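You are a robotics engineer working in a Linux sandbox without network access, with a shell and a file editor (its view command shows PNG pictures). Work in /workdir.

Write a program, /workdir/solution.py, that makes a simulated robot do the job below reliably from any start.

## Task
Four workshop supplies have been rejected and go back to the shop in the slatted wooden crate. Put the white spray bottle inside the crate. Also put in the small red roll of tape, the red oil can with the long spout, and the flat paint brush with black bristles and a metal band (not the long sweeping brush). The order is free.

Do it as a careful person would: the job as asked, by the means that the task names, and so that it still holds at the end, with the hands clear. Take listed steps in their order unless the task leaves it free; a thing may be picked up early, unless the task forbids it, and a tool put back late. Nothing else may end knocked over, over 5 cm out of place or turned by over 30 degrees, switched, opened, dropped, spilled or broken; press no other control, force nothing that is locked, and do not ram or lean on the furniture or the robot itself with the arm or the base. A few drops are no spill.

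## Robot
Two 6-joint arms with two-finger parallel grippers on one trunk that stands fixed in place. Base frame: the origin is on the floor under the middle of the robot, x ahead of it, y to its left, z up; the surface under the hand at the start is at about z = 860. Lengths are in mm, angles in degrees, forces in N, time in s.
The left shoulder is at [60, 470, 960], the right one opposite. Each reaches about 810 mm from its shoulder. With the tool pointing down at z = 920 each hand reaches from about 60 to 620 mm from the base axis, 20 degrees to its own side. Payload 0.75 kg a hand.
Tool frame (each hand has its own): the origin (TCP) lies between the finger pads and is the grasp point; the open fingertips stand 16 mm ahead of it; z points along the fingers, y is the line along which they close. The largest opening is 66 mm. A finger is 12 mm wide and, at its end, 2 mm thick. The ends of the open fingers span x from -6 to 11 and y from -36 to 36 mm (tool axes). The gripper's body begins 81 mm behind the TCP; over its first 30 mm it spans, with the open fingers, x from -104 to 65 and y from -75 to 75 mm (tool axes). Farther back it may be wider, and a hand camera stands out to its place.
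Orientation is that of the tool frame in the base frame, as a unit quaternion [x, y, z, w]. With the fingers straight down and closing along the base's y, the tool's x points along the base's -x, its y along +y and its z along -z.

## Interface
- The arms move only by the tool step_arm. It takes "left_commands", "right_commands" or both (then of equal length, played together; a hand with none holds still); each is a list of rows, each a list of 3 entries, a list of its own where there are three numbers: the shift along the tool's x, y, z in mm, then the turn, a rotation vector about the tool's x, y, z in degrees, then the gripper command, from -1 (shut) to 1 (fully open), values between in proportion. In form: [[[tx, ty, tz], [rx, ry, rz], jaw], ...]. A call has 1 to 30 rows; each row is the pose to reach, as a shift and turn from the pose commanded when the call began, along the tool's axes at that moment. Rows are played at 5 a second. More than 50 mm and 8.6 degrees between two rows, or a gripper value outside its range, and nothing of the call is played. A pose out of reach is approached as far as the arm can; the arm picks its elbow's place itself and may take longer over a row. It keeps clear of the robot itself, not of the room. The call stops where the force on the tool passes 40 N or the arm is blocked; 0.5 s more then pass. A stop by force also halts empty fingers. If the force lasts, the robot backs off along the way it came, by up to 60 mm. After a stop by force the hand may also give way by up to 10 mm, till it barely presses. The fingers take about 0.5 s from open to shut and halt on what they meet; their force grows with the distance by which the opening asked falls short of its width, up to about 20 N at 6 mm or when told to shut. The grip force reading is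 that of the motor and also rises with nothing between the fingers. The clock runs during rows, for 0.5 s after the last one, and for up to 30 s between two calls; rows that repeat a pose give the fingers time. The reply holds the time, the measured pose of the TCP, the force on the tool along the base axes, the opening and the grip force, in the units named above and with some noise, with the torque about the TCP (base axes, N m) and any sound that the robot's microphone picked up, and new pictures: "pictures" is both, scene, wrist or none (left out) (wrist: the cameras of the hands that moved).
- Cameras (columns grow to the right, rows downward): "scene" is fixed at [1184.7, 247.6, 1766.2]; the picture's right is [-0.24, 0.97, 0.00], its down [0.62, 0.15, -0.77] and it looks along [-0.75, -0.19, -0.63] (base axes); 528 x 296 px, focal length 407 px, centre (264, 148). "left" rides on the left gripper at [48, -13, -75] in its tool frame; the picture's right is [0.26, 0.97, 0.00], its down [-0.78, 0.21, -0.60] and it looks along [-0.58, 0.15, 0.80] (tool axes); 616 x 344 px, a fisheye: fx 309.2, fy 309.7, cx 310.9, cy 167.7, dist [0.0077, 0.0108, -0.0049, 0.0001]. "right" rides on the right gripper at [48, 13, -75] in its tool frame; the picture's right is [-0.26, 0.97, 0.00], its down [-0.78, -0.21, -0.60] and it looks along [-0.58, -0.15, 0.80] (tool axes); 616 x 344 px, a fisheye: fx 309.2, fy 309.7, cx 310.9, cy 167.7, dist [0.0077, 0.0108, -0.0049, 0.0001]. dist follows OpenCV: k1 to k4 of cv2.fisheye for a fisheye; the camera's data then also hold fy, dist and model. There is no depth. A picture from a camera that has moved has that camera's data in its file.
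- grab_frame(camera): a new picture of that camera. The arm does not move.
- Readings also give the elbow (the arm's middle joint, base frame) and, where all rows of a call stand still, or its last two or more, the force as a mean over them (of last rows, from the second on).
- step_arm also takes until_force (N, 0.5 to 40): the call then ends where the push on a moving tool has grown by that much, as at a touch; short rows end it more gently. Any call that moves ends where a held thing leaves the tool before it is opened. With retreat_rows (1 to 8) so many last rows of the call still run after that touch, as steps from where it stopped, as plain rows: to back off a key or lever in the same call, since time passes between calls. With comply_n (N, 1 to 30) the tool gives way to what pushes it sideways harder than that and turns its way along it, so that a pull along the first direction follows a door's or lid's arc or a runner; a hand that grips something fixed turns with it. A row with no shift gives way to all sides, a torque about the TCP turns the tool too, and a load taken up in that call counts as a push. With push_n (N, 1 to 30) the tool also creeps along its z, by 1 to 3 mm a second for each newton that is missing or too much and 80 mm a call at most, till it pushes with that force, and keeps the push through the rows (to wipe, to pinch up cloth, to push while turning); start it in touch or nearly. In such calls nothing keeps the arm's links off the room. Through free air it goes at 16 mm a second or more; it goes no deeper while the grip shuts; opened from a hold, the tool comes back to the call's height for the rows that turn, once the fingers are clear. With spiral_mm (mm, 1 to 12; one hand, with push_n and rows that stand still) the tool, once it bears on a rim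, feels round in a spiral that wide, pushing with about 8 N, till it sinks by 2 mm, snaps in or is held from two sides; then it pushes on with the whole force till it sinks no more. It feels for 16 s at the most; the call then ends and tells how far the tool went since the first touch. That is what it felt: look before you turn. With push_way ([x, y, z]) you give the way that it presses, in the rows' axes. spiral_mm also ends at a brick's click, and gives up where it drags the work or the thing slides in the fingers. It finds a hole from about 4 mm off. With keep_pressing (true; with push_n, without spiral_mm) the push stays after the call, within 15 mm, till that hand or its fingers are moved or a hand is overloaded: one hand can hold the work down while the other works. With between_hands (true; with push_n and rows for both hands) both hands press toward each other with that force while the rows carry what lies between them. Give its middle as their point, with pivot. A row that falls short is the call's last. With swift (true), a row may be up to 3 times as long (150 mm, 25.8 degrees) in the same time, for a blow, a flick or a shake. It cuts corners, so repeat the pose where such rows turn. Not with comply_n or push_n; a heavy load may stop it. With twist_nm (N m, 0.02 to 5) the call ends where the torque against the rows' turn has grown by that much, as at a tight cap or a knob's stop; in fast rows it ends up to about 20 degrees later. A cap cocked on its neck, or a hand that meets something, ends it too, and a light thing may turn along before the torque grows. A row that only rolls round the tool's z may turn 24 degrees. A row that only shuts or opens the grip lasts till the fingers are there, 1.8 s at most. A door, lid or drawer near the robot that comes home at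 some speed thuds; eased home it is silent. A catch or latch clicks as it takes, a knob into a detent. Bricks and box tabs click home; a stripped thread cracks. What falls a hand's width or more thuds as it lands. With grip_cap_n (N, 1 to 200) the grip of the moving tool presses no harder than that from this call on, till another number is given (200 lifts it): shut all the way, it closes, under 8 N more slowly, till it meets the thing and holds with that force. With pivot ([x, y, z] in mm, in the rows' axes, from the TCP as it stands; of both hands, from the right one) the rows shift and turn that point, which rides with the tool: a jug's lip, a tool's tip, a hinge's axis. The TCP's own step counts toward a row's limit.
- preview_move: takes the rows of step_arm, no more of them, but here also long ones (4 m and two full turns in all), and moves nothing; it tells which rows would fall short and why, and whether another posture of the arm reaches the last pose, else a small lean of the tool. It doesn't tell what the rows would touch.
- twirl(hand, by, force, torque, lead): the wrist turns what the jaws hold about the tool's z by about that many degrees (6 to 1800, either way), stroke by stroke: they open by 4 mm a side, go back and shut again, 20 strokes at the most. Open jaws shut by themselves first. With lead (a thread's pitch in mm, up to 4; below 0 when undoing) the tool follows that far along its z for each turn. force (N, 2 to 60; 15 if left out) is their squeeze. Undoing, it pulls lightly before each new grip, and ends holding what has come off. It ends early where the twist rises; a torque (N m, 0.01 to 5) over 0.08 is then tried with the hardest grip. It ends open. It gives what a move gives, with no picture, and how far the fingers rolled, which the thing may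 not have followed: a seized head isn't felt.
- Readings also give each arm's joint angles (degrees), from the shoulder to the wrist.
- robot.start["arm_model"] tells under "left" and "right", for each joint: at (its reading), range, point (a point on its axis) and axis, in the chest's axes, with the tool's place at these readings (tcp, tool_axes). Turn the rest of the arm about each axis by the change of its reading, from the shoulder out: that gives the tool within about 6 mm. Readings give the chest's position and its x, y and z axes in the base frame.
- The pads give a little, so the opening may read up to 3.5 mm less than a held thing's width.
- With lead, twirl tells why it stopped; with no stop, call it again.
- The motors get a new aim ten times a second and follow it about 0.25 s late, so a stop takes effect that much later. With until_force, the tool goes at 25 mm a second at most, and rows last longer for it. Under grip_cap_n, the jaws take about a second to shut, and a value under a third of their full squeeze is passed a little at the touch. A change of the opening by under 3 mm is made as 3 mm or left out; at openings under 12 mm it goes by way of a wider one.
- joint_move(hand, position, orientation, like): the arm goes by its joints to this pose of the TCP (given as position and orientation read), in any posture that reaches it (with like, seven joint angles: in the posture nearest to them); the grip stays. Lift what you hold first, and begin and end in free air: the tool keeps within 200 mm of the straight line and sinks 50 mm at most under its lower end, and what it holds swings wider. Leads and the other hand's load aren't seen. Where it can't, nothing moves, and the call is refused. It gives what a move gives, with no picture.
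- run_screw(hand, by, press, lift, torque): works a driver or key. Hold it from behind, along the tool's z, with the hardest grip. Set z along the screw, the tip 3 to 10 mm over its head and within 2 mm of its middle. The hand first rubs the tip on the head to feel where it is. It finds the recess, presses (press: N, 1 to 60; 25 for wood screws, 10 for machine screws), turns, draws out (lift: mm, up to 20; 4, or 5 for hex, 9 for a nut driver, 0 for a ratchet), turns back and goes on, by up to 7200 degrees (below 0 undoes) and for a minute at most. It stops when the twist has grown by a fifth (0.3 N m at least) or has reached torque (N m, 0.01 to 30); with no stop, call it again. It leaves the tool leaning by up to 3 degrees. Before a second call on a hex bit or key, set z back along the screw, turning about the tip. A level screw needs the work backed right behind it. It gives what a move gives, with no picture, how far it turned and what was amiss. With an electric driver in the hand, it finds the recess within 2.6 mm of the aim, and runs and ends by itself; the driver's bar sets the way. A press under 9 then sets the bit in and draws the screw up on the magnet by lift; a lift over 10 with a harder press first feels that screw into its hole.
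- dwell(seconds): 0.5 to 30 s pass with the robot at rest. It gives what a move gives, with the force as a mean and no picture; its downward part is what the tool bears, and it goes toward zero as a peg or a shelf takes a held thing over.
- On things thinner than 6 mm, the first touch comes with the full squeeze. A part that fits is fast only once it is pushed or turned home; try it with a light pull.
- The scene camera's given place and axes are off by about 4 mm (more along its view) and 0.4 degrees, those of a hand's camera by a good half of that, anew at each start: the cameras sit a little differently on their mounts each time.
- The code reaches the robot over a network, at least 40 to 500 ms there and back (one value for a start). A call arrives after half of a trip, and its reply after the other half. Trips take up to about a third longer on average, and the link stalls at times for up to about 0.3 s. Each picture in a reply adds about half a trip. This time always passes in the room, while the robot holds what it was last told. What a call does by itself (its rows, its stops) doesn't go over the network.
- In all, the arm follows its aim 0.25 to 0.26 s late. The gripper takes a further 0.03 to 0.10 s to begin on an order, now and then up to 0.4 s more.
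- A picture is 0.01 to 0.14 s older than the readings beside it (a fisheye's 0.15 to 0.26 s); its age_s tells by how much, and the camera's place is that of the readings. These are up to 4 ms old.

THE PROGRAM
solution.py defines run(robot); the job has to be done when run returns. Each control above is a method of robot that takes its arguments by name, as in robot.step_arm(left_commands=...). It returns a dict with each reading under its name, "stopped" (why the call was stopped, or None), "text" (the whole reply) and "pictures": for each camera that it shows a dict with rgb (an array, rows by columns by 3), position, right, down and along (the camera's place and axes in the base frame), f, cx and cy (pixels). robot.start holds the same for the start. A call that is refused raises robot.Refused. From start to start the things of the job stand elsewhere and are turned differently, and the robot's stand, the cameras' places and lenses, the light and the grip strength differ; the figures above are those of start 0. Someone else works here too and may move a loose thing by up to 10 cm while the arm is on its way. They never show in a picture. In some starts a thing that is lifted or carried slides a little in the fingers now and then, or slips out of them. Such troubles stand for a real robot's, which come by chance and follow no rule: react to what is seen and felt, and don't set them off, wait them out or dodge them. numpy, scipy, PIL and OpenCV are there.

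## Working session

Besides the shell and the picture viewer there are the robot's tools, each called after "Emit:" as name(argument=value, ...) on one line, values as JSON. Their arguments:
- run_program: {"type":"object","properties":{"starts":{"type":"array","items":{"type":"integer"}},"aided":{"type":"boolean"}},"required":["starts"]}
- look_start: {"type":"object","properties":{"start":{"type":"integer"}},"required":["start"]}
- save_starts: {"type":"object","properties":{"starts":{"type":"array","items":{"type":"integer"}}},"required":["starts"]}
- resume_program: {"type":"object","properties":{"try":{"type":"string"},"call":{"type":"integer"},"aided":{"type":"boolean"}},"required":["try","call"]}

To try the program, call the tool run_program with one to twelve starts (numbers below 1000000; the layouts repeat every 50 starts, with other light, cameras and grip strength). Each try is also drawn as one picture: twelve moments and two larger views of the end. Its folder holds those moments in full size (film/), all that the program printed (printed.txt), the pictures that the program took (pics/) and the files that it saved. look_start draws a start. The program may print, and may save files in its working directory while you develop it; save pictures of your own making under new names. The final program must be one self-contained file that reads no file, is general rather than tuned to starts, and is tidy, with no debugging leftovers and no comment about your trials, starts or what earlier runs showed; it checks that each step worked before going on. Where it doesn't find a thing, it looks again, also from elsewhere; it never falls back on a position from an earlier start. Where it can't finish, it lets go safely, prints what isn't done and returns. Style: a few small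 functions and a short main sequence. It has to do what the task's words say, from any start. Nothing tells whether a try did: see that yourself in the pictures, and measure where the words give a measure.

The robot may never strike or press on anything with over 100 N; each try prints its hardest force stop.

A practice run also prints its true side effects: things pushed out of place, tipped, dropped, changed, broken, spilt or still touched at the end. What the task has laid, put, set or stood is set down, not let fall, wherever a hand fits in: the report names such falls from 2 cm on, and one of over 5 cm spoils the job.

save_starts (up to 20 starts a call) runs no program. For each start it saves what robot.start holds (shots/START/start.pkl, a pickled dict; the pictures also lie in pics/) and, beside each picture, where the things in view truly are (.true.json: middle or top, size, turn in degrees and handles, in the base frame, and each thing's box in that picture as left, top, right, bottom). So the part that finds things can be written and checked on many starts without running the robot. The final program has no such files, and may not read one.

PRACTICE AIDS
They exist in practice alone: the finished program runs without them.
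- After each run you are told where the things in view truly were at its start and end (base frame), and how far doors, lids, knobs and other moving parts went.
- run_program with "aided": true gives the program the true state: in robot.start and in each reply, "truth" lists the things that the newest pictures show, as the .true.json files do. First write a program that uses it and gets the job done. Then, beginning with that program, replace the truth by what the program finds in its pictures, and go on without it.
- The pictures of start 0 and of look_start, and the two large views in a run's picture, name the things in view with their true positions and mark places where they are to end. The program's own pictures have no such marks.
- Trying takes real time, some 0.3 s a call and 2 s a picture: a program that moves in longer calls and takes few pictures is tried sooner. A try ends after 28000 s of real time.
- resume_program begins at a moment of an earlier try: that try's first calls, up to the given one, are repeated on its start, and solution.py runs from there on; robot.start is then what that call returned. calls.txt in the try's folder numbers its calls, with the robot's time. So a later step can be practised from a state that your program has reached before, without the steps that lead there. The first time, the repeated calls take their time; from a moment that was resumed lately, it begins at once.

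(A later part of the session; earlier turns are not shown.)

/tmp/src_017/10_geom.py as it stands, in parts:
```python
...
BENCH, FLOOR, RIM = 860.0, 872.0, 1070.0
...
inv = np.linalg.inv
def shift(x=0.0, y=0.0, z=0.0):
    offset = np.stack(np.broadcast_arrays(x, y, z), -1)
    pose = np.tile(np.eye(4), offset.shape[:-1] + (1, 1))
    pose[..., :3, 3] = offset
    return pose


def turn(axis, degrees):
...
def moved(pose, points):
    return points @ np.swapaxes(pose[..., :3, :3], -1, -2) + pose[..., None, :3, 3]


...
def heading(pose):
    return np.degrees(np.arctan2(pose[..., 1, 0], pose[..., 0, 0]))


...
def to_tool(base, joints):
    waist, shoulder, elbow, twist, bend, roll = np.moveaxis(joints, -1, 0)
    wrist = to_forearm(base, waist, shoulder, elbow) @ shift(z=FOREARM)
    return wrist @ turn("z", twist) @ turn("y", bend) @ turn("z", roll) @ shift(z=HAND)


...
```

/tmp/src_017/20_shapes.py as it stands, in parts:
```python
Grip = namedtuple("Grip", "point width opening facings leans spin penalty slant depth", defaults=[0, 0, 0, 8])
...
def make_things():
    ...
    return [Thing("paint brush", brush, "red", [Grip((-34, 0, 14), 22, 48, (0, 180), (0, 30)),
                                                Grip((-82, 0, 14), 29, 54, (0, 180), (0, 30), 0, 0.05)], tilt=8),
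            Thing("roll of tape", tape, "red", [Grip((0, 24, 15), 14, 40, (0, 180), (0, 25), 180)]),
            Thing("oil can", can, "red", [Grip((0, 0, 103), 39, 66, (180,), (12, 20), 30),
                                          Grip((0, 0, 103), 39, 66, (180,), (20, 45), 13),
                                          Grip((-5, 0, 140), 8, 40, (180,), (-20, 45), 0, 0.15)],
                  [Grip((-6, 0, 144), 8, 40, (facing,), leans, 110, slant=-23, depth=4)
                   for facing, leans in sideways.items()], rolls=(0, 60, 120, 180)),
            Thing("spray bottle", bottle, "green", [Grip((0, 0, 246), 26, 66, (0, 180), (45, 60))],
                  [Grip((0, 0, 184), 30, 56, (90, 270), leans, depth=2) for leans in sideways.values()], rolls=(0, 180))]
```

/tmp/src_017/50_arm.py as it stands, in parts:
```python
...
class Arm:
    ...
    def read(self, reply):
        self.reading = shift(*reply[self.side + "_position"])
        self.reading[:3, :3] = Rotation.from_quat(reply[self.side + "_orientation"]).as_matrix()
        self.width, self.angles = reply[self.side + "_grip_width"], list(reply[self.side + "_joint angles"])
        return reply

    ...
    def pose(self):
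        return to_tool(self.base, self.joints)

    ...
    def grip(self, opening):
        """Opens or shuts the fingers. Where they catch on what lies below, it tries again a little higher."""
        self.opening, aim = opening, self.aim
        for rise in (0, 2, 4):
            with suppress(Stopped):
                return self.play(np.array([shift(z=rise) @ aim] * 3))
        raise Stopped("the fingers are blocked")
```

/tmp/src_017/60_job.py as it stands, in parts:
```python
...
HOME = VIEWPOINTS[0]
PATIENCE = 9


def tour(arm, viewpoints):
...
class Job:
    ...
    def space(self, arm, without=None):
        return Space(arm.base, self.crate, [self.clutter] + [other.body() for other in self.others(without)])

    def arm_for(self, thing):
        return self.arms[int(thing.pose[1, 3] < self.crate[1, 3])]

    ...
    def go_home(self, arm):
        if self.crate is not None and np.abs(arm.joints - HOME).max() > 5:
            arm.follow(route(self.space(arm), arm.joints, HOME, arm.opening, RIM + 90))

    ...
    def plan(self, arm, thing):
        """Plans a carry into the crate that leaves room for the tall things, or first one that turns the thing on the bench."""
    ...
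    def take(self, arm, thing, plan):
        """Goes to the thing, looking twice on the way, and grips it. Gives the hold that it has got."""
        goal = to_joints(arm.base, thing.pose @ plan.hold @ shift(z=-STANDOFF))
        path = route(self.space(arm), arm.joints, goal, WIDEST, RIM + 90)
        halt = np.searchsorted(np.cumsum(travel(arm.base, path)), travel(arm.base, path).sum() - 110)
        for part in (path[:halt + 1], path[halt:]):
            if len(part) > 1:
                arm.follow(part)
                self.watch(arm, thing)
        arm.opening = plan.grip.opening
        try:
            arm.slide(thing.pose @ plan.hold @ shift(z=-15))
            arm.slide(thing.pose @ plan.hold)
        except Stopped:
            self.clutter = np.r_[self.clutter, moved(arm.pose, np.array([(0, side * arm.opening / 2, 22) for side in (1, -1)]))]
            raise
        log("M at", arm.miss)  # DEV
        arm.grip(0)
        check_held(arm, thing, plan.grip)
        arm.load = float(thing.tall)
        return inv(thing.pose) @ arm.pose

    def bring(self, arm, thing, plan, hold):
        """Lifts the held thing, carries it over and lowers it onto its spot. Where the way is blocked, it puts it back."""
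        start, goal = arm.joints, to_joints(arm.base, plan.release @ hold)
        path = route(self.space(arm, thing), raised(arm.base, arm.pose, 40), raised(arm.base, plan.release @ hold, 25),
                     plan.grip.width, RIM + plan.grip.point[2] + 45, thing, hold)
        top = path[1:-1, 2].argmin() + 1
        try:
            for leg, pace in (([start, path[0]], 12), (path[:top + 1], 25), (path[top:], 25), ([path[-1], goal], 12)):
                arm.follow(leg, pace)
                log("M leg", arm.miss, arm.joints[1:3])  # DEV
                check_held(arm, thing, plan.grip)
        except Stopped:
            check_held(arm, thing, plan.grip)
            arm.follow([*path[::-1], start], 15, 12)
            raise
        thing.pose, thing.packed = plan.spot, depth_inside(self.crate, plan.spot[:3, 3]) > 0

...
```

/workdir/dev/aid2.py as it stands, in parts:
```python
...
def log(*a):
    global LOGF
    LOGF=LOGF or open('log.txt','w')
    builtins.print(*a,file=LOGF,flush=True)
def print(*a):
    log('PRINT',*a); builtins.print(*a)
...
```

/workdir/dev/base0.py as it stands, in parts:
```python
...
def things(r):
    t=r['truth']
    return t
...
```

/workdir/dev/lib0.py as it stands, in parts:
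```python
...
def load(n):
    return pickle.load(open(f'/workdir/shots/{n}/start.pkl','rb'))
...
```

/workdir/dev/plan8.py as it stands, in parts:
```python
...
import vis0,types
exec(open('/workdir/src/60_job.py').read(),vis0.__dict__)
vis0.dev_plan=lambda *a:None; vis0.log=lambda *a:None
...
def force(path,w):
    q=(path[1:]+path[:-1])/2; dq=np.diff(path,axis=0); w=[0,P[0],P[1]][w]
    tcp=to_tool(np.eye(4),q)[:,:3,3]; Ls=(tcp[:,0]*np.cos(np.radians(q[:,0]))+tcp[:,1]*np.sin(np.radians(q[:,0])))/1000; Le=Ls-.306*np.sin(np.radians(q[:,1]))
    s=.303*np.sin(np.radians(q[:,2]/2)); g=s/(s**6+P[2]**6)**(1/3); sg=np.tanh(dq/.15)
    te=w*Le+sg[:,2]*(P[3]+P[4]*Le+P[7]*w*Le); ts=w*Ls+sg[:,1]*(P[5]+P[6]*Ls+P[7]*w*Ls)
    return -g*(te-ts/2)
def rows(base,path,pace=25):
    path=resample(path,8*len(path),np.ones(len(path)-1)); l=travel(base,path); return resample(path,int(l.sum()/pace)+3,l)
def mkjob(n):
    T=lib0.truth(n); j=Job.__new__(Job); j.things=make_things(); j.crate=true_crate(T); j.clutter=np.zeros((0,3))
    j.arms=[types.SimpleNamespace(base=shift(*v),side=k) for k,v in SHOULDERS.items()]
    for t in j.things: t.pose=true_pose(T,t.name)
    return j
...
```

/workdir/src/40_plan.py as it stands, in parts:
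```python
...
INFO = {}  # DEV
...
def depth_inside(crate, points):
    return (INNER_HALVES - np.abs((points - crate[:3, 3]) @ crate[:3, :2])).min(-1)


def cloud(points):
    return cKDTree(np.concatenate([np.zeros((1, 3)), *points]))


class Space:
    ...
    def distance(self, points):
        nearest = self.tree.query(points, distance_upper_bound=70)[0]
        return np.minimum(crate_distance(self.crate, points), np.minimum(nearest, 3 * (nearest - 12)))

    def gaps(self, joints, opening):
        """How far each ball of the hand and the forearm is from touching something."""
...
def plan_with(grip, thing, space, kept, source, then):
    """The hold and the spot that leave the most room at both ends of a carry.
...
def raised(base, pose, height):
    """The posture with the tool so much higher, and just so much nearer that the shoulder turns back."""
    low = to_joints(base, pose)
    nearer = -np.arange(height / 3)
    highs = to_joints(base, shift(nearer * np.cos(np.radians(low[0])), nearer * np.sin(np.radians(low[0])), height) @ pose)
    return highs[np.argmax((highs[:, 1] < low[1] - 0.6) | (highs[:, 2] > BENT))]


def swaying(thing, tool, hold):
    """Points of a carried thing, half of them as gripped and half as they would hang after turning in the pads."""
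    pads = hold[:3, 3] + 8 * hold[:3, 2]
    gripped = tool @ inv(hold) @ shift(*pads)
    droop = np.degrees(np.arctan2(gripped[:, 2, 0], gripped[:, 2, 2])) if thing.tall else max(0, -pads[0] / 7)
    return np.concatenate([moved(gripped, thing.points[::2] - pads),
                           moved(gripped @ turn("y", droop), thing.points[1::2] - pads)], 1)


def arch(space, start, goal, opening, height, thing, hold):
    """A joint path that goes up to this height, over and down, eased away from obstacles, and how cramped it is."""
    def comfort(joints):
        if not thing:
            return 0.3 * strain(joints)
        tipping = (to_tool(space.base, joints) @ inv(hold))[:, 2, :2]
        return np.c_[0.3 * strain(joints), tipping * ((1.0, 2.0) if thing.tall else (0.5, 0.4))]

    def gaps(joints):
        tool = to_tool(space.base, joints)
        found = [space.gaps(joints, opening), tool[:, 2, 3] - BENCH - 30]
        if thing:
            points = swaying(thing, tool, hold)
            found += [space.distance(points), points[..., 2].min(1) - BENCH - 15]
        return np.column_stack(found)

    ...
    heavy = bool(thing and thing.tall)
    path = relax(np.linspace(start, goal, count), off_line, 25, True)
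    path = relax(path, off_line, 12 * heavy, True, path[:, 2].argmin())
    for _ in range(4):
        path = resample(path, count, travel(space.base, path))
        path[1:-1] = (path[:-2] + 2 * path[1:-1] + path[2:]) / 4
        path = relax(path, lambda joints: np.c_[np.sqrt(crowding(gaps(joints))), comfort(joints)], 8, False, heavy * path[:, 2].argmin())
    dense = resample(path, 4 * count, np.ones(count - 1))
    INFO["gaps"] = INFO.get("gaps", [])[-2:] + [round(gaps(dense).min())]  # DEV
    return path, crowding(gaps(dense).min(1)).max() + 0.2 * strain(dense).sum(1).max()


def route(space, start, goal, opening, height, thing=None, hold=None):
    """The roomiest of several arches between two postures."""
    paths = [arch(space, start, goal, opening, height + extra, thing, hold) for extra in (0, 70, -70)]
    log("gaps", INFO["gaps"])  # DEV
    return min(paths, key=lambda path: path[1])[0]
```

```bash
cd /workdir && grep -H "left the tool" runs/*/log.txt | sed -e 's/runs.//; s/.log.txt//; s/  */ /g; s/stopped in//; s/(.*//' | cut -c1-150; python - <<'E'
import pickle,numpy as np
from scipy.spatial.transform import Rotation as R
np.set_printoptions(precision=0,suppress=True,linewidth=200)
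st,L=pickle.load(open('/workdir/runs/018_start13/log.pkl','rb'))
r0=L[228][2]; n,k,r=L[229]; print(r['text'][:600])
Q=R.from_quat(r0['right_orientation']); 
for row in k['right_commands'][::2]+k['right_commands'][-1:]: print(np.array(r0['right_position'])+Q.apply(row[0]), (Q*R.from_rotvec(row[1],degrees=True)).apply([0,0,100]))
E
ls runs/018_start13/film
```

```text
005_start0: #114 step_arm left 5 t 141.1 p [514.4 -32.4 996.6] f [ 12.3 -14. 6.1] w 58.5 0.2  row 3 
007_start4: #97 step_arm right 5 t 180.4 p [ 396.3 -335.2 1153.9] f [1.1 0.9 3.7] w 0.0 19.7  row 5 
007_start4:MISHAP  row 5 
007_start4: #109 step_arm right 5 t 200.3 p [ 392. -339. 1151.9] f [2.5 2. 3.6] w 0.0 21.1  row 5 
007_start4:MISHAP  row 5 
010_start11: #83 step_arm left 5 t 125.0 p [323.8 426. 915.8] f [-1.4 0.2 0.3] w 0.0 20.2  row 5 
010_start11:STOP  row 5 
010_start11: #316 step_arm left 6 t 495.3 p [ 426.2 237.5 1017.5] f [ 1. 2.4 -1. ] w 0.0 20.4  row 6 
010_start11:STOP  row 6 
011_start12: #189 step_arm left 20 t 395.9 p [ 481.1 295.8 1228.2] f [ 6.7 -1.7 8.9] w 0.0 25.5  row 11 
011_start12:STOP  row 11 
013_start12: #226 step_arm right 19 t 474.7 p [ 317.9 -149.9 1427.2] f [3.2 2.3 8.2] w 0.0 24.6  row 19 
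013_start22: #381 step_arm left 20 t 656.4 p [ 359.9 291.8 1129.3] f [ 2.7 -1.6 1.9] w 0.0 21.2  row 20 
013_start22: #620 step_arm right 5 t 1071.3 p [ 368.4 -305. 1144.8] f [2.9 0.2 1.8] w 0.0 18.9  row 5 
015_start10: #365 step_arm right 5 t 708.9 p [ 382.9 -446.9 932.5] f [ 0.1 -1.2 -2. ] w 50.7 0.9  row 5 
015_start7: #258 step_arm right 20 t 493.8 p [ 314.1 -550.7 923.6] f [ 0.7 -0.8 1.5] w 0.0 23.1  row 6 
015_start7:PRINT Setback:  row 6 
015_start8: #214 step_arm right 5 t 383.4 p [ 353.2 -537.8 927.4] f [ 3.3 -1.3 1.6] w 54.7 0.1  row 3 
015_start8: #244 step_arm right 5 t 439.3 p [ 337.8 -535.9 923.2] f [ 4.8 -1.9 1. ] w 51.0 0.8  row 3 
015_start8: #275 step_arm right 5 t 499.2 p [ 303.8 -518.6 919.3] f [-3.2 1.3 0.9] w 50.7 0.1  row 3 
015_start8: #376 step_arm right 20 t 686.8 p [ 239.4 -583.7 915.7] f [-0.6 0.8 1.4] w 0.0 22.9  row 9 
015_start8:PRINT Setback:  row 9 
018_start12: #191 step_arm left 20 t 423.1 p [ 514.9 323.6 1076.9] f [-1.6 -1.2 -0.7] w 0.0 20.2  row 4 
018_start13: #230 step_arm right 20 t 481.6 p [ 502.9 -61.6 1259.4] f [ -8.6 -7.5 -11. ] w 0.0 16.4  row 20 
018_start22: #257 step_arm right 17 t 486.0 p [ 376.9 -325.3 1207.1] f [ 6.5 -1.9 7.1] w 0.0 20.7  row 4 
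018_start35: #85 step_arm left 5 t 160.3 p [442.5 461. 916.6] f [3.4 0.1 2. ] w 0.0 25.6  row 5 
018_start35: #257 step_arm right 20 t 508.7 p [ 545.3 -290.7 1233.9] f [4.3 0.5 4.9] w 0.0 24.3  row 8 
time: 481.6
left_position: [302.3, 464.8, 1200.6]
left_orientation: [-0.006, 1.0, -0.015, 0.016]
left_force: [-2.9, -0.2, -5.9]
left_moment: [-0.03, -0.29, 0.02]
left_grip_width: 66.0
left_finger_force: 0.1
left_joint angles: [-0.2, -17.1, 0.0, 80.2, 1.9, 115.1, 1.2]
left_elbow: [29.1, 470.0, 1263.9]
right_position: [502.9, -61.6, 1259.4]
right_orientation: [-0.242, 0.813, 0.196, 0.492]
right_force: [-8.6, -7.5, -11.0]
right_moment: [0.16, -0.27, 0.02]
right_grip_width: 0.0
right_finger_force: 16.4
right_joint angles: [44.5, 17.9, 0.0, 48.4, -7.3, 50.2, 12.5]
right_elbow: [166.0, -364.9, 1227.
[ 295. -175. 1408.] [ 48.  73. -49.]
[ 319. -146. 1386.] [ 47.  72. -51.]
[ 348. -114. 1372.] [ 49.  73. -47.]
[ 376.  -83. 1359.] [ 52.  74. -42.]
[ 406.  -58. 1336.] [ 54.  74. -39.]
[ 423.  -36. 1301.] [ 53.  73. -43.]
[ 438.  -22. 1265.] [ 52.  71. -47.]
[ 451.  -24. 1251.] [ 62.  62. -49.]
[ 455.  -26. 1232.] [ 63.  57. -53.]
[ 493.  -48. 1231.] [ 68.  54. -49.]
[ 510.  -59. 1225.] [ 69.  54. -49.]
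00_0s.png
01_51s.png
02_151s.png
03_227s.png
04_306s.png
05_389s.png
06_494s.png
07_611s.png
08_703s.png
09_816s.png
10_1020s.png
11_1057s.png
```

View /workdir/runs/018_start13/film.png

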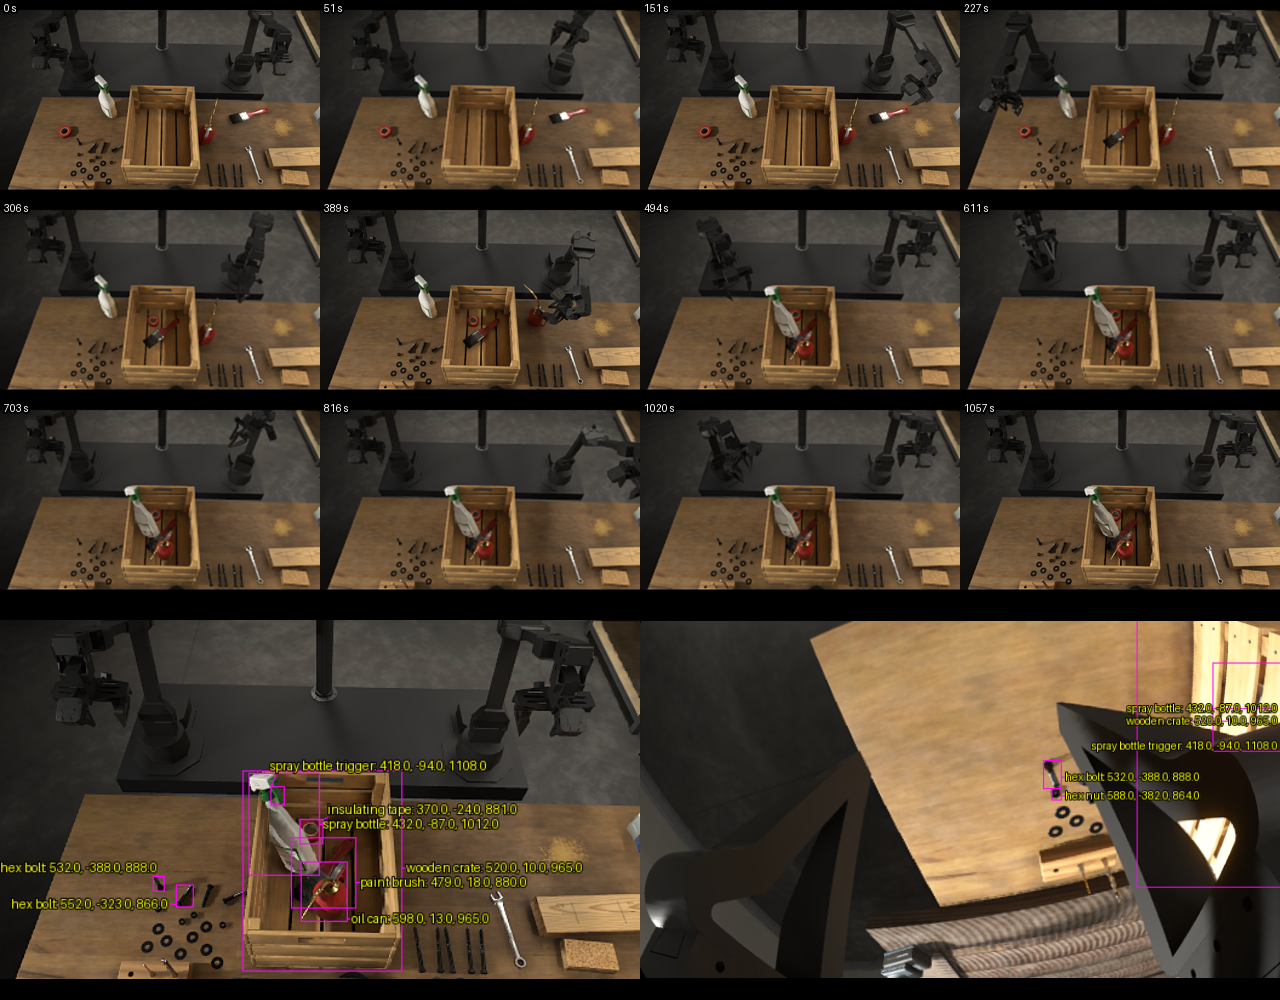

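```bash
cd /workdir && cat > dev/sl.py <<'E'
import pickle,numpy as np,sys
N={'insulating tape':'R','paint brush':'P','oil can':'C','spray bottle':'B'}
for d in sys.argv[1:]:
    st,L=pickle.load(open(d+'/log.pkl','rb')); T={}; cur=None; out=[]
    for i,(n,k,r) in enumerate(L):
        for t in r.get('truth') or []: T[t['name']]=t
        if n!='step_arm': continue
        s='left' if 'left_commands' in k else 'right'; rows=k[s+'_commands']; p=np.array(r[s+'_position']); w=r[s+'_grip_width']
        if rows[0][2]==-1:
            if cur is None:
                cur=min((m for m in N if m in T),key=lambda m:np.linalg.norm(np.subtract(T[m]['centre'],p))); z0=p[2]-T[cur]['foot_top_z'][0]; t0=r['time']; out.append('%s%d(%dN):'%(N[cur],i+1,r[s+'_finger_force']))
            elif w<4: out[-1]+=' OUT@%.1f'%(r['time']-t0)
            elif any(t['name']==cur for t in r.get('truth') or []): out[-1]+=' %d'%(p[2]-T[cur]['foot_top_z'][0]-z0)
            else: out[-1]+=' ?'
        else: cur=None
    print(d[5:],' | '.join(out))
E
python dev/sl.py runs/010* runs/011* runs/012* runs/013* runs/018* 2>&1 | cut -c1-330
```

```text
010_start11 P82(25N): OUT@2.0 | P172(0N): | P261(25N): 1 5 8 34 20 | R288(25N): 0 1 9 1 1 | C315(26N): OUT@2.3 | C407(26N): 0 0 6 5 | B433(25N): 0 5 2 1 1
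010_start25 P82(33N): 0 0 -1 | P106(33N): 0 5 28 24 24 | R272(33N): 0 10 0 0 | C299(32N): 1 -1 -2 -2 -1 | C324(33N): 0 7 4 5 | B350(33N): 0 0 0 0
011_start0 P83(15N): | P112(19N): 1 3 5 21 20 | R147(20N): 0 1 19 0 0 | C183(18N): 2 3 6 3
011_start12 P83(32N): 0 4 2 2 0 | R118(32N): 0 9 2 1 | C153(32N): 0 0 2 6 | C186(33N): 0 OUT@8.4 | C217(33N): 1 2 2 | C249(32N): 0 0 1 -1 | B283(32N): 2 20 16 18 16 22 24 27 28 29
011_start14 P83(25N): 0 5 6 14 14 | R118(26N): 0 2 1 0 | C154(25N): 0 1 2 2 | C187(25N): 0 5 4 1 | B221(26N): 1 0 4 4
011_start17 P84(33N): 0 -2 19 17 15 | R120(32N): 0 3 0 0 | C154(32N): 1 3 0 0 | C187(33N): 0 7 3 0 | B291(32N): 2 4 1 1 0
011_start27 P83(32N): 1 2 -2 22 20 | R118(33N): 0 0 13 0 0 | C154(33N): 0 5 7 7 | B188(32N): 0 -2 1 0 -1
011_start34 P83(32N): 1 7 6 22 23 | R118(32N): 0 1 17 0 0 | C154(33N): 0 1 1 1 | C187(32N): 0 8 18 13 | B291(33N): 1 -3 -5 -7 -6 -5 -5 -5 -5
Traceback (most recent call last):
  File "/workdir/dev/sl.py", line 4, in <module>
    st,L=pickle.load(open(d+'/log.pkl','rb')); T={}; cur=None; out=[]
                     ~~~~^^^^^^^^^^^^^^^^^^^
FileNotFoundError: [Errno 2] No such file or directory: 'runs/012_start12/log.pkl'
```

```bash
cd /workdir && python dev/sl.py runs/013* runs/018* 2>&1 | cut -c1-400
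```

```text
013_start0 P83(20N): 1 2 27 5 4 | R118(19N): 0 2 18 0 0 | C154(19N): 0 1 14 6 3 | B189(20N): 1 0 -5 -5
013_start12 P83(33N): 0 -1 10 16 14 | R118(32N): 0 14 24 3 3 | C154(32N): 0 0 -1 -3 -3 | C188(33N): 0 -1 0 -2 -3 | B223(33N): 3 OUT@10.8
013_start22 R341(26N): 0 1 6 -1 0 | C377(27N): 0 2 OUT@13.0 | B618(26N): OUT@5.7 | B650(26N): 0 8 17 23 21 20
013_start26 P83(33N): 0 1 10 18 18 | R119(32N): 0 0 5 3 4 | C155(32N): 0 1 0 1 | C190(33N): 1 2 8 8 3 | B225(32N): 0 -2 0 -3 -4 -5
013_start34 P83(33N): 1 6 16 22 21 | R144(33N): 0 0 13 17 -1 -2 | C181(32N): 0 0 1 2 | C214(32N): 1 1 6 8 3 | B249(33N): 0 -3 -2 -6 -7
013_start5 P84(33N): 0 11 11 16 16 | R119(32N): 0 7 18 3 2 | C154(33N): 3 2 -6 0 -2 | B189(32N): 0 12 18 16 12 10
018_start12 P83(32N): 0 27 9 31 4 | R118(33N): 0 11 21 1 2 | C154(33N): 0 5 5 10 13 | C188(32N): 2 OUT@8.3 | C220(32N): 0 3 2 4 0 | B255(33N): 3 12 9 9 8 8 8 14
018_start13 P83(20N): 1 9 12 26 23 | R118(21N): 0 8 15 0 0 | C154(20N): 0 1 -3 -3 | C190(21N): 2 7 7 3 0 | B225(20N): 22 27 28 OUT@16.7
018_start22 P111(26N): 0 0 20 22 23 | R147(27N): 0 2 11 15 4 4 | C185(27N): 0 3 11 9 | C219(27N): 0 1 3 8 4 | B254(26N): 1 OUT@6.9 | B287(26N): 1 3 4 8 7 6
018_start25 P83(32N): 0 -1 -1 -2 | P117(32N): 18 16 22 42 31 | R153(33N): 0 0 -1 -2 -3 | C192(33N): 0 -1 1 -1 -1 0 | C227(32N): 1 4 14 22 23 16 | B333(32N): 0 0 3 1 1 0
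018_start33 P83(33N): 0 -4 10 17 17 | R118(33N): 0 2 1 0 1 | C154(32N): 0 -4 -7 -7 | C187(32N): -1 -4 4 1 -1 | B222(33N): 0 5 10 17 17 16
018_start35 P83(33N): OUT@6.1 | P114(32N): 0 25 113 57 31 | R150(33N): 0 2 19 0 0 | C186(32N): 0 -1 -3 -4 | C219(33N): 2 5 2 4 0 | B254(33N): 29 OUT@8.2
```

```bash
cd /workdir && sed -n 30,50p dev/plan8.py; cat > dev/n1.py <<'E'
from plan8 import *
for n in range(int(sys.argv[1]),40,2):
    j=mkjob(n); 
    for t in j.things[:3]:
        for k in range(3):
            a=j.arm_for(t); t.tries+=1; p=j.plan(a,t); t.pose=p.spot; t.packed=depth_inside(j.crate,p.spot[:3,3])>0
            if t.packed: break
    t=j.things[3]; a=j.arm_for(t); sp=j.space(a,t); o=''
    for g in t.grips:
        p=plan_with(g,t,sp,cloud([]),t.pose,None); x,(gp,s,r,f)=INFO[p.cost]; q=plan_with(g,t,sp,cloud([]),None,None)
        o+=' | %.2f (%.2f) g%s s%.0f f%d l%.0f'%(p.cost,q.cost,gp[:5].round().astype(int).tolist(),s,x[0],x[1])
    print(n,round(heading(t.pose)),o,flush=True)
E
python - <<'E'
p='/workdir/src/20_shapes.py'; s=open(p).read()
s=s.replace("""[Grip((0, 0, 246), 26, 66, (0, 180), (45, 60))],""","""[Grip((0, 0, 189), 30, 66, (180,), (55, 65), depth=5),
                                                    Grip((0, 0, 242), 26, 66, (0, 180), (45, 60), 0, 0.4)],""")
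open(p,'w').write(s)
E
cd dev; (OMP_NUM_THREADS=1 timeout 570 python n1.py 0 > /tmp/a.txt 2>&1 & OMP_NUM_THREADS=1 timeout 570 python n1.py 1 > /tmp/b.txt 2>&1; wait); cat /tmp/a.txt /tmp/b.txt | sort -n -k2 | tr -d ',' | cut -c1-130
```

```text
        t0=time.time(); R=sweep(n); pickle.dump(R,open('/tmp/sweep_%s_%d.pkl'%(sys.argv[1],n),'wb')); s=''
        for _,name,base,crate,bodies,src,p in R:
            p=Plan(*p); g=p.info[1][0]; e=[to_joints(base,x@p.hold)[2] for x in (src,p.release,shift(z=235)@p.release)]
            s+=' | %s %.1f %s'%(name[-3:],p.cost-np.exp(-g[-1]/10),np.r_[g[:-2].min(),g[-2]].round().astype(int))
            if name[-3:] in ('can','tle'): s+=' L%.0f e%s'%(p.info[0][1],np.round(e).astype(int))
        print('%2d'%n,crate[:2,3],s,'%.0fs'%(time.time()-t0),flush=True)
33 -173  | 0.87 (0.04) g[62 86 6 18 38] s1 f0 l56 | 0.67 (0.61) g[40 84 31 55 34] s1 f1 l60
13 -139  | 0.49 (0.47) g[24 38 94 95 22] s1 f0 l57 | 0.58 (0.58) g[28 78 95 95 22] s0 f1 l59
4 -132  | 0.18 (0.17) g[28 52 60 89 24] s0 f0 l65 | 0.46 (0.46) g[45 91 69 92 33] s0 f1 l51
12 -114  | 0.77 (0.76) g[10 39 87 86 24] s1 f0 l60 | 0.88 (0.86) g[31 81 88 87 17] s1 f1 l58
10 -109  | 0.48 (0.47) g[19 39 87 85 19] s1 f0 l60 | 0.69 (0.68) g[34 81 88 86 22] s1 f1 l60
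39 -108  | 0.18 (0.17) g[48 76 84 82 43] s1 f0 l65 | 0.69 (0.67) g[37 82 86 84 35] s1 f1 l60
28 -106  | 0.73 (0.72) g[11 40 90 88 22] s1 f0 l56 | 0.58 (0.70) g[35 83 90 88 21] s0 f1 l58
14 -94  | 0.19 (0.17) g[63 78 73 69 40] s1 f0 l65 | 0.70 (0.67) g[40 84 77 73 35] s1 f1 l60
22 -80  | 0.25 (0.24) g[49 64 78 73 41] s1 f0 l65 | 0.77 (0.75) g[34 81 80 78 32] s1 f1 l60
21 -50  | 0.39 (0.36) g[22 47 47 74 25] s1 f0 l57 | 0.84 (0.66) g[28 78 57 75 36] s2 f1 l60
25 -37  | 1.84 (0.20) g[39 61 34 29 39] s8 f0 l55 | 0.68 (0.66) g[40 84 70 79 43] s1 f0 l60
27 -23  | 2.93 (0.17) g[52 65 21 16 42] s13 f0 l55 | 0.68 (0.67) g[36 82 84 79 37] s1 f0 l60
11 -3  | 7.35 (0.18) g[54 71 12 15 40] s34 f0 l55 | 0.67 (0.49) g[31 79 89 87 33] s1 f0 l60
26 1  | 15.75 (0.04) g[65 69 -15 -12 34] s40 f0 l55 | 0.63 (0.62) g[85 96 93 90 41] s1 f0 l60
24 5  | 6.74 (0.39) g[24 77 13 14 25] s30 f0 l55 | 0.66 (0.63) g[44 94 63 79 35] s1 f0 l60
3 7  | 18.04 (0.26) g[34 66 16 33 35] s89 f0 l55 | 0.68 (0.66) g[38 83 54 73 37] s1 f0 l60
19 9  | 19.03 (0.17) g[57 85 6 19 43] s92 f0 l55 | 0.69 (0.67) g[38 83 44 66 37] s1 f0 l60
2 36  | 24.85 (0.18) g[41 58 -6 27 33] s114 f0 l55 | 0.68 (0.67) g[38 83 90 94 37] s1 f0 l60
35 48  | 44.55 (0.52) g[16 39 5 11 20] s216 f0 l55 | 0.75 (0.74) g[30 80 64 93 22] s1 f0 l59
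38 65  | 22.10 (0.89) g[1 38 5 -4 16] s95 f0 l55 | 0.90 (1.00) g[32 80 92 91 14] s1 f0 l59
16 68  | 6.08 (0.33) g[27 80 24 26 30] s29 f0 l55 | 0.68 (0.64) g[44 90 87 85 34] s1 f0 l60
0 86  | 21.62 (0.23) g[24 46 -2 -3 31] s94 f0 l55 | 0.86 (0.75) g[37 82 68 85 35] s2 f0 l60
23 98  | 22.66 (0.53) g[24 46 -16 0 16] s83 f0 l55 | 0.87 (0.79) g[28 78 85 85 17] s1 f0 l60
34 98  | 4.39 (0.40) g[23 38 -10 12 22] s5 f0 l55 | 0.60 (0.56) g[27 77 82 80 23] s0 f0 l60
29 103  | 5.49 (0.18) g[48 82 -16 10 37] s2 f0 l55 | 0.69 (0.68) g[42 85 80 77 35] s1 f0 l60
36 104  | 2.71 (0.18) g[48 79 -5 12 35] s4 f0 l55 | 0.69 (0.67) g[39 83 66 79 34] s1 f0 l60
30 113  | 3.27 (0.25) g[55 80 -7 11 20] s4 f0 l55 | 0.89 (0.77) g[31 79 63 79 32] s2 f0 l60
20 115  | 1.43 (0.03) g[49 82 25 -1 35] s1 f0 l55 | 0.68 (0.50) g[49 89 77 74 35] s1 f0 l60
17 124  | 5.94 (0.20) g[36 57 -15 -2 35] s1 f0 l55 | 0.93 (0.66) g[44 91 25 54 37] s2 f1 l55
18 130  | 2.36 (0.28) g[38 48 -3 5 33] s1 f0 l55 | 0.87 (0.71) g[51 96 25 54 29] s2 f1 l55
1 143  | 1.49 (0.05) g[69 80 0 13 39] s1 f0 l55 | 0.70 (0.61) g[38 86 31 60 34] s1 f1 l56
7 158  | 0.20 (0.18) g[27 51 47 62 23] s0 f0 l64 | 0.47 (0.46) g[43 91 76 81 33] s0 f1 l52
6 160  | 0.70 (0.27) g[37 58 14 23 32] s1 f0 l57 | 0.77 (0.75) g[36 82 43 63 34] s1 f1 l60
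32 163  | 0.05 (0.04) g[52 78 90 89 42] s0 f0 l65 | 0.63 (0.63) g[90 96 92 90 39] s1 f1 l60
31 167  | 0.60 (0.20) g[56 85 15 26 37] s1 f0 l55 | 0.73 (0.70) g[36 82 47 63 34] s1 f1 l60
15 169  | 0.77 (0.74) g[13 29 42 59 14] s1 f0 l62 | 0.78 (0.77) g[31 81 71 83 21] s1 f1 l58
5 171  | 0.46 (0.45) g[46 78 64 78 20] s2 f0 l65 | 0.91 (0.90) g[27 77 85 85 22] s2 f1 l60
37 172  | 0.56 (0.48) g[24 39 30 52 20] s1 f0 l59 | 0.57 (0.56) g[28 78 65 83 24] s0 f1 l59
8 177  | 0.14 (0.09) g[27 51 35 53 39] s0 f0 l55 | 0.45 (0.45) g[52 90 76 93 34] s0 f1 l47
9 180  | 0.43 (0.17) g[55 79 20 36 40] s1 f0 l55 | 0.70 (0.67) g[33 80 52 71 30] s1 f1 l60
```

```bash
cd /workdir && python - <<'E'
p='/workdir/src/20_shapes.py'; s=open(p).read()
s=s.replace("""                                                    Grip((0, 0, 242)""","""                                                    Grip((0, 0, 189), 30, 54, (90, 270), (45, 65), 12, 0.1, depth=5),
                                                    Grip((0, 0, 242)""").replace("(45, 60), 0, 0.4)","(45, 60), 0, 0.5)")
open(p,'w').write(s)
E
cd dev; sed -i 's/for g in t.grips:/for g in t.grips[1:2]:/' n1.py; (OMP_NUM_THREADS=1 timeout 570 python n1.py 0 > /tmp/a.txt 2>&1 & OMP_NUM_THREADS=1 timeout 570 python n1.py 1 > /tmp/b.txt 2>&1; wait); cat /tmp/a.txt /tmp/b.txt | sort -n -k2 | tr -d ',' | cut -c1-130 | paste - -
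```

```text
33 -173  | 0.15 (0.13) g[50 81 43 79 53] s0 f1 l65	13 -139  | 0.81 (0.86) g[10 55 42 59 26] s1 f0 l45
4 -132  | 0.62 (0.22) g[13 53 23 30 29] s0 f0 l45	12 -114  | 0.87 (0.85) g[10 40 89 88 24] s1 f0 l59
10 -109  | 0.50 (0.41) g[35 48 29 53 18] s1 f0 l65	39 -108  | 0.23 (0.20) g[42 76 48 68 29] s0 f0 l65
28 -106  | 0.16 (0.14) g[43 72 61 65 43] s0 f0 l64	14 -94  | 0.22 (0.21) g[47 79 92 92 28] s0 f0 l65
22 -80  | 0.34 (0.33) g[38 73 76 86 41] s1 f0 l65	21 -50  | 0.38 (0.34) g[32 56 50 74 44] s1 f0 l52
25 -37  | 0.21 (0.20) g[38 57 87 85 30] s0 f0 l65	27 -23  | 0.25 (0.24) g[28 68 80 73 30] s0 f0 l65
11 -3  | 0.29 (0.28) g[39 70 78 73 44] s1 f0 l65	26 1  | 0.14 (0.12) g[65 69 76 69 45] s0 f0 l65
24 5  | 0.45 (0.44) g[22 57 81 83 43] s1 f0 l46	3 7  | 0.59 (0.57) g[21 58 66 85 30] s1 f0 l46
19 9  | 0.22 (0.20) g[46 78 57 78 29] s0 f0 l65	2 36  | 0.30 (0.27) g[37 73 68 64 44] s1 f0 l65
35 48  | 1.25 (0.98) g[9 53 61 71 18] s3 f0 l45	38 65  | 0.55 (1.42) g[37 51 40 57 23] s1 f1 l65
16 68  | 0.46 (0.45) g[23 58 91 90 45] s1 f1 l46	0 86  | 0.53 (0.30) g[57 86 24 38 34] s1 f1 l53
23 98  | 0.33 (0.31) g[38 69 53 70 38] s1 f1 l65	34 98  | 0.79 (0.78) g[10 55 46 64 25] s1 f1 l45
29 103  | 0.26 (0.27) g[31 69 55 72 27] s0 f1 l65	36 104  | 0.33 (0.27) g[40 75 33 51 46] s1 f1 l65
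30 113  | 0.34 (0.31) g[61 78 45 59 41] s1 f1 l65	20 115  | 0.13 (0.12) g[51 75 92 94 51] s0 f1 l60
17 124  | 0.21 (0.20) g[36 56 55 75 30] s0 f1 l65	18 130  | 0.34 (0.32) g[34 50 59 83 26] s1 f1 l60
1 143  | 0.14 (0.12) g[61 84 54 86 51] s0 f1 l65	7 158  | 0.37 (0.23) g[35 48 78 70 27] s1 f1 l65
6 160  | 0.34 (0.32) g[35 56 64 86 41] s1 f1 l65	32 163  | 0.14 (0.12) g[56 71 77 72 49] s0 f1 l64
31 167  | 0.28 (0.27) g[56 84 72 85 42] s1 f1 l65	15 169  | 0.46 (0.46) g[42 72 88 87 27] s1 f1 l65
5 171  | 0.39 (0.38) g[52 82 84 83 33] s1 f1 l65	37 172  | 0.39 (0.38) g[57 73 85 84 34] s1 f1 l65
8 177  | 0.23 (0.55) g[41 55 80 76 24] s0 f1 l64	9 180  | 0.27 (0.23) g[42 76 78 79 43] s1 f1 l65
```

```bash
cd /workdir && python - <<'E'
p='src/40_plan.py'; s=open(p).read()
a=s.index('def swaying'); b=s.index('def arch')
s=s[:a]+'''def swaying(thing, tool, hold):
    """Points of a carried thing, half of them as gripped and half as they would hang after turning in the pads."""
    points, gripped = moved(inv(pads_of(hold)), thing.points), tool @ inv(hold) @ pads_of(hold)
    droop = np.degrees(np.arctan2(gripped[:, 2, 0], gripped[:, 2, 2])) if thing.tall else inv(pads_of(hold))[0, 3] / 7
    return np.concatenate([moved(gripped, points[::2]), moved(gripped @ turn("y", droop), points[1::2])], 1)


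'''+s[b:]
s=s.replace('''def swaying''','''def pads_of(hold):
    """An upright frame between the pads, with its y along their closing line, in the held thing's frame."""
    return shift(*(hold @ shift(z=8))[:3, 3]) @ turn("z", heading(hold @ turn("z", 90)) - 90)


def swaying''')
s=s.replace("tipping = (to_tool(space.base, joints) @ inv(hold))[:, 2, :2]","tipping = (to_tool(space.base, joints) @ inv(hold) @ pads_of(hold))[:, 2, :2]")
a=s.index('def route')
s=s[:a]+'''def route(space, start, goal, opening, heights, thing=None, hold=None):
    """The roomiest of the arches of these heights between two postures, the earlier ones being preferred."""
    paths, costs = zip(*[arch(space, start, goal, opening, height, thing, hold) for height in heights])
    log("gaps", INFO["gaps"][-len(heights):], np.round(costs, 2).tolist())  # DEV
    return paths[np.argmin(costs + 0.03 * np.arange(len(costs)))]
'''
s=s.replace('INFO.get("gaps", [])[-2:]','INFO.get("gaps", [])[-3:]')
open(p,'w').write(s)
p='src/60_job.py'; s=open(p).read()
s=s.replace("PATIENCE = 9\n","PATIENCE = 9\nOVERPASSES = RIM + np.array([45, 115, -25])\n")
s=s.replace("arm.opening, RIM + 90)","arm.opening, OVERPASSES + 45)").replace("WIDEST, RIM + 90)","WIDEST, OVERPASSES + 45)")
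s=s.replace("""        path = route(self.space(arm, thing), raised(arm.base, arm.pose, 40), raised(arm.base, plan.release @ hold, 25),
                     plan.grip.width, RIM + plan.grip.point[2] + 45, thing, hold)
""","""        packing = depth_inside(self.crate, plan.spot[:3, 3]) > 0
        heights = [BENCH] * int(packing == (depth_inside(self.crate, thing.pose[:3, 3]) > 0)) + [*OVERPASSES + hold[2, 3]]
        path = route(self.space(arm, thing), raised(arm.base, arm.pose, 40), raised(arm.base, plan.release @ hold, 35),
                     plan.grip.width, heights, thing, hold)
""")
s=s.replace("thing.pose, thing.packed = plan.spot, depth_inside(self.crate, plan.spot[:3, 3]) > 0","thing.pose, thing.packed = plan.spot, packing")
open(p,'w').write(s)
E
cat > dev/n2.py <<'E'
from plan8 import *
import vis0
for n in range(int(sys.argv[1]),40,2):
    j=mkjob(n); o=''
    for t in j.things:
        for k in range(3):
            a=j.arm_for(t); t.tries+=1; p=j.plan(a,t); pk=depth_inside(j.crate,p.spot[:3,3])>0
            if not pk or t.name[0]=='s':
                H=[BENCH]*int(not pk)+[*vis0.OVERPASSES+p.hold[2,3]]
                path=route(j.space(a,t),raised(a.base,t.pose@p.hold,40),raised(a.base,p.release@p.hold,35),p.grip.width,H,t,p.hold)
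                Z=to_tool(a.base,path)@inv(p.hold); F=force(rows(a.base,path),1+(t.name[0]=='s'))
                o+=' | %s%d %s %s foot %d tip %d el %d F %d'%(t.name[-3:],t.grips.index(p.grip),'in' if pk else 'turn',INFO['gaps'][-len(H):],Z[:,2,3].max()-BENCH,np.degrees(np.arccos(Z[:,2,2].min())),path[:,2].min(),np.abs(F).max())
            t.pose=p.spot; t.packed=pk
            if pk: break
    print(n,o.replace(',',''),flush=True)
E
cd dev; (OMP_NUM_THREADS=1 timeout 570 python n2.py 0 > /tmp/a.txt 2>&1 & OMP_NUM_THREADS=1 timeout 570 python n2.py 1 > /tmp/b.txt 2>&1; wait); cat /tmp/a.txt /tmp/b.txt | sort -n
```

```text
0  | tle1 in [21 21 21] foot 315 tip 10 el 30 F 25
1  | tle1 in [25 25 25] foot 312 tip 3 el 52 F 21
2  | tle1 in [25 25 25] foot 319 tip 1 el 35 F 12
3  | tle1 in [25 25 -21] foot 300 tip 22 el 29 F 19
4  | tle0 in [25 25 25] foot 311 tip 3 el 48 F 23
5  | tle1 in [25 25 25] foot 322 tip 3 el 32 F 30
6  | tle1 in [25 25 25] foot 334 tip 1 el 38 F 25
7  | tle0 in [25 25 25] foot 321 tip 3 el 51 F 20
8  | tle1 in [24 24 23] foot 306 tip 5 el 50 F 18
9  | tle1 in [25 25 25] foot 320 tip 2 el 41 F 20
10  | tle0 in [8 9 5] foot 328 tip 5 el 44 F 22
11  | tle1 in [25 25 25] foot 325 tip 1 el 41 F 21
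12  | can0 turn [20 20 20 20] foot 133 tip 3 el 45 F 19 | tle0 in [-31 -29 -32] foot 309 tip 24 el 29 F 28
13  | can2 turn [20 20 20 20] foot 94 tip 2 el 68 F 15 | tle0 in [19 19 19] foot 321 tip 6 el 33 F 22
14  | can0 turn [20 20 20 20] foot 111 tip 5 el 51 F 19 | tle0 in [25 25 25] foot 319 tip 2 el 35 F 19
15  | tle1 in [25 25 25] foot 323 tip 4 el 32 F 20
16  | tle1 in [25 25 25] foot 310 tip 12 el 30 F 22
17  | can0 turn [20 20 20 20] foot 87 tip 2 el 73 F 14 | tle1 in [25 25 25] foot 308 tip 3 el 47 F 22
18  | tle1 in [24 24 23] foot 312 tip 10 el 35 F 22
19  | can2 turn [20 20 20 20] foot 90 tip 2 el 71 F 15 | tle1 in [25 25 25] foot 318 tip 3 el 44 F 20
20  | tle1 in [25 25 25] foot 323 tip 3 el 47 F 22
21  | tle0 in [25 25 25] foot 315 tip 5 el 33 F 13
22  | can2 turn [20 20 20 20] foot 157 tip 1 el 35 F 21 | tle0 in [25 25 25] foot 327 tip 3 el 32 F 33
23  | can0 turn [20 20 20 20] foot 117 tip 2 el 61 F 17 | tle1 in [25 25 25] foot 319 tip 5 el 32 F 24
24  | tle1 in [25 25 -29] foot 307 tip 9 el 32 F 27
25  | ush0 turn [20 20 20 20] foot 100 tip 5 el 106 F 9 | can2 turn [20 20 20 20] foot 134 tip 4 el 51 F 7 | tle1 in [25 25 25] foot 313 tip 2 el 51 F 22
26  | can2 turn [20 20 20 20] foot 97 tip 1 el 60 F 15 | tle1 in [25 25 25] foot 316 tip 3 el 48 F 22
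27  | tle1 in [25 25 25] foot 316 tip 4 el 44 F 21
28  | tle0 in [25 25 25] foot 313 tip 6 el 49 F 20
29  | can2 turn [20 20 20 20] foot 92 tip 2 el 70 F 15 | tle1 in [25 25 25] foot 317 tip 4 el 46 F 21
30  | tle1 in [25 25 25] foot 316 tip 2 el 36 F 22
31  | tle1 in [25 25 25] foot 321 tip 2 el 34 F 22
32  | can0 turn [20 20 20 20] foot 96 tip 2 el 82 F 13 | tle0 in [25 25 25] foot 327 tip 3 el 49 F 22
33  | can0 turn [20 20 20 20] foot 125 tip 4 el 58 F 18 | tle1 in [25 25 25] foot 313 tip 3 el 48 F 22
34  | can2 turn [18 18 18 18] foot 96 tip 3 el 60 F 17 | tle2 in [24 24 24] foot 295 tip 10 el 32 F 28
35  | can0 turn [20 20 20 20] foot 110 tip 1 el 49 F 21 | tle2 in [2 4 8] foot 297 tip 7 el 36 F 27
36  | tle1 in [25 25 25] foot 313 tip 3 el 43 F 21
37  | can0 turn [20 20 20 20] foot 90 tip 2 el 76 F 14 | tle1 in [25 25 25] foot 314 tip 3 el 31 F 35
38  | tle1 in [25 25 25] foot 325 tip 2 el 32 F 29
39  | tle0 in [25 25 25] foot 326 tip 2 el 40 F 20
```

```bash
cd /workdir && sed -i 's/points\[..., 2\].min(1) - BENCH - 15\]/2 * (points[..., 2].min(1) - BENCH - 15)]/' src/40_plan.py && cat > dev/n3.py <<'E'
from plan8 import *
import vis0
np.set_printoptions(precision=0,suppress=True,linewidth=200)
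for n in map(int,sys.argv[1:]):
    j=mkjob(n)
    for t in j.things[:3]:
        for k in range(3):
            a=j.arm_for(t); t.tries+=1; p=j.plan(a,t); t.pose=p.spot; t.packed=depth_inside(j.crate,p.spot[:3,3])>0
            if t.packed: break
    t=j.things[3]; a=j.arm_for(t); sp=j.space(a,t); print(n,j.crate[:2,3],j.things[2].pose[:2,3],heading(j.things[2].pose))
    for g in t.grips:
        p=plan_with(g,t,sp,cloud([]),t.pose,None)
        if p.cost>2: continue
        A,B=raised(a.base,t.pose@p.hold,40),raised(a.base,p.release@p.hold,35)
        path=route(sp,A,B,p.grip.width,vis0.OVERPASSES+p.hold[2,3],t,p.hold); T=to_tool(a.base,path)
        G=sp.gaps(path,30); W=sp.distance(swaying(t,T,p.hold)).min(1); i=np.minimum(G.min(1),W).argmin()
        print(t.grips.index(g),'%.2f'%p.cost,p.spot[:2,3],A,B,INFO['gaps'][-3:],'worst',i,len(path),G[i].argmin(),G[i].min().round(),W[i].round(),(T@inv(p.hold))[i,:3,3],path[i])
E
cd dev; OMP_NUM_THREADS=1 python n3.py 12 35 & OMP_NUM_THREADS=1 python n3.py 10 13 3; wait
```

```text
12 [513.  34.] [479.  13.] 146.98518033888635
0 0.77 [581.  -6.] [ -4.   3. 101.  63.  66. -93.] [ 43.  46.  39. -10.  36.  12.] [-24, -21, -31] worst 42 43 28 27.0 -14.0 [578.  -9. 907.] [ 43.  46.  39. -10.  36.  12.]
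1 0.87 [574.  -2.] [ 43.  -1. 105. -62.  58.  87.] [43. 45. 40. -6. 36.  7.] [1, 1, 1] worst 36 37 28 28.0 1.0 [571.  -5. 907.] [43. 45. 40. -6. 36.  7.]
2 0.98 [526. -58.] [ -4.   1.  91.  57.  72. -81.] [ 47.  30.  54. -26.  43.  31.] [-30, -30, -28] worst 30 32 28 84.0 -9.0 [579. -47. 943.] [ 45.  30.  53. -23.  34.  23.]
35 [477. -11.] [555.  -7.] 135.8256100008887
1 1.25 [553. -92.] [  13.   32.   55.   43.  108. -105.] [ 30.  40.  42.  28.  63. -41.] [12, 16, 11] worst 35 36 12 40.0 21.0 [547. -95. 907.] [ 30.  40.  42.  28.  63. -41.]
2 0.85 [532. -98.] [ 20.  -6.  99.  40.  39. -49.] [ 44.  26.  61. -29.  40.  34.] [8, 7, 2] worst 31 32 28 65.0 22.0 [532. -98. 907.] [ 44.  26.  61. -29.  40.  34.]
10 [470. -40.] [524. -38.] 147.4062135150952
0 0.48 [ 526. -123.] [  0. -14. 117.  62.  67. -91.] [ 52.  35.  58. -57.  64.  77.] [8, 6, 7] worst 38 39 8 42.0 20.0 [ 526. -123.  907.] [ 52.  35.  58. -57.  64.  77.]
1 0.50 [436.  47.] [ 64. -15. 120. -69.  67.  97.] [ 47.  33.  63.  49.  30. -55.] [10, 8, 8] worst 40 41 0 44.0 18.0 [436.  47. 907.] [ 47.  33.  63.  49.  30. -55.]
2 0.79 [ 514. -128.] [ -0. -16. 107.  59.  73. -82.] [ 46.  20.  68. -39.  43.  47.] [-6, 10, 10] worst 39 41 52 94.0 20.0 [ 480. -114.  953.] [ 49.  18.  61. -34.  51.  42.]
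13 [520.  10.] [569.  31.] 151.3941789641116
0 0.49 [384.   2.] [ 30. -25. 122.  19.  29. -22.] [ 39.  43.  42.  55.  83. -79.] [19, 19, 19] worst 34 35 28 32.0 19.0 [381.  -1. 907.] [ 39.  43.  42.  55.  83. -79.]
1 0.81 [387. -16.] [ 61.   6.  90. -44.  92. 100.] [ 67.  32.  53. -39.  70.  62.] [27, 27, 27] worst 31 32 4 41.0 27.0 [385. -19. 907.] [ 67.  32.  53. -39.  70.  62.]
2 0.68 [388. -26.] [ 30. -27. 115.  17.  34. -20.] [ 50.  14.  77.  18.  31. -21.] [23, 23, 23] worst 31 32 28 62.0 23.0 [388. -26. 907.] [ 50.  14.  77.  18.  31. -21.]
3 [470.  60.] [404.  77.] 100.94963978657017
1 0.59 [486.  -1.] [ 26.  11.  85.  47.  81. -89.] [ 54.  40.  41. -24.  59.  34.] [25, 25, -29] worst 34 35 28 42.0 25.0 [483.  -6. 907.] [ 54.  40.  41. -24.  59.  34.]
2 0.84 [474.  -1.] [ 71.  -2.  95. -58.  66.  79.] [ 46.  28.  57.  12.  36. -14.] [21, 20, -17] worst 33 34 28 63.0 23.0 [471.  -4. 907.] [ 46.  28.  57.  12.  36. -14.]
```

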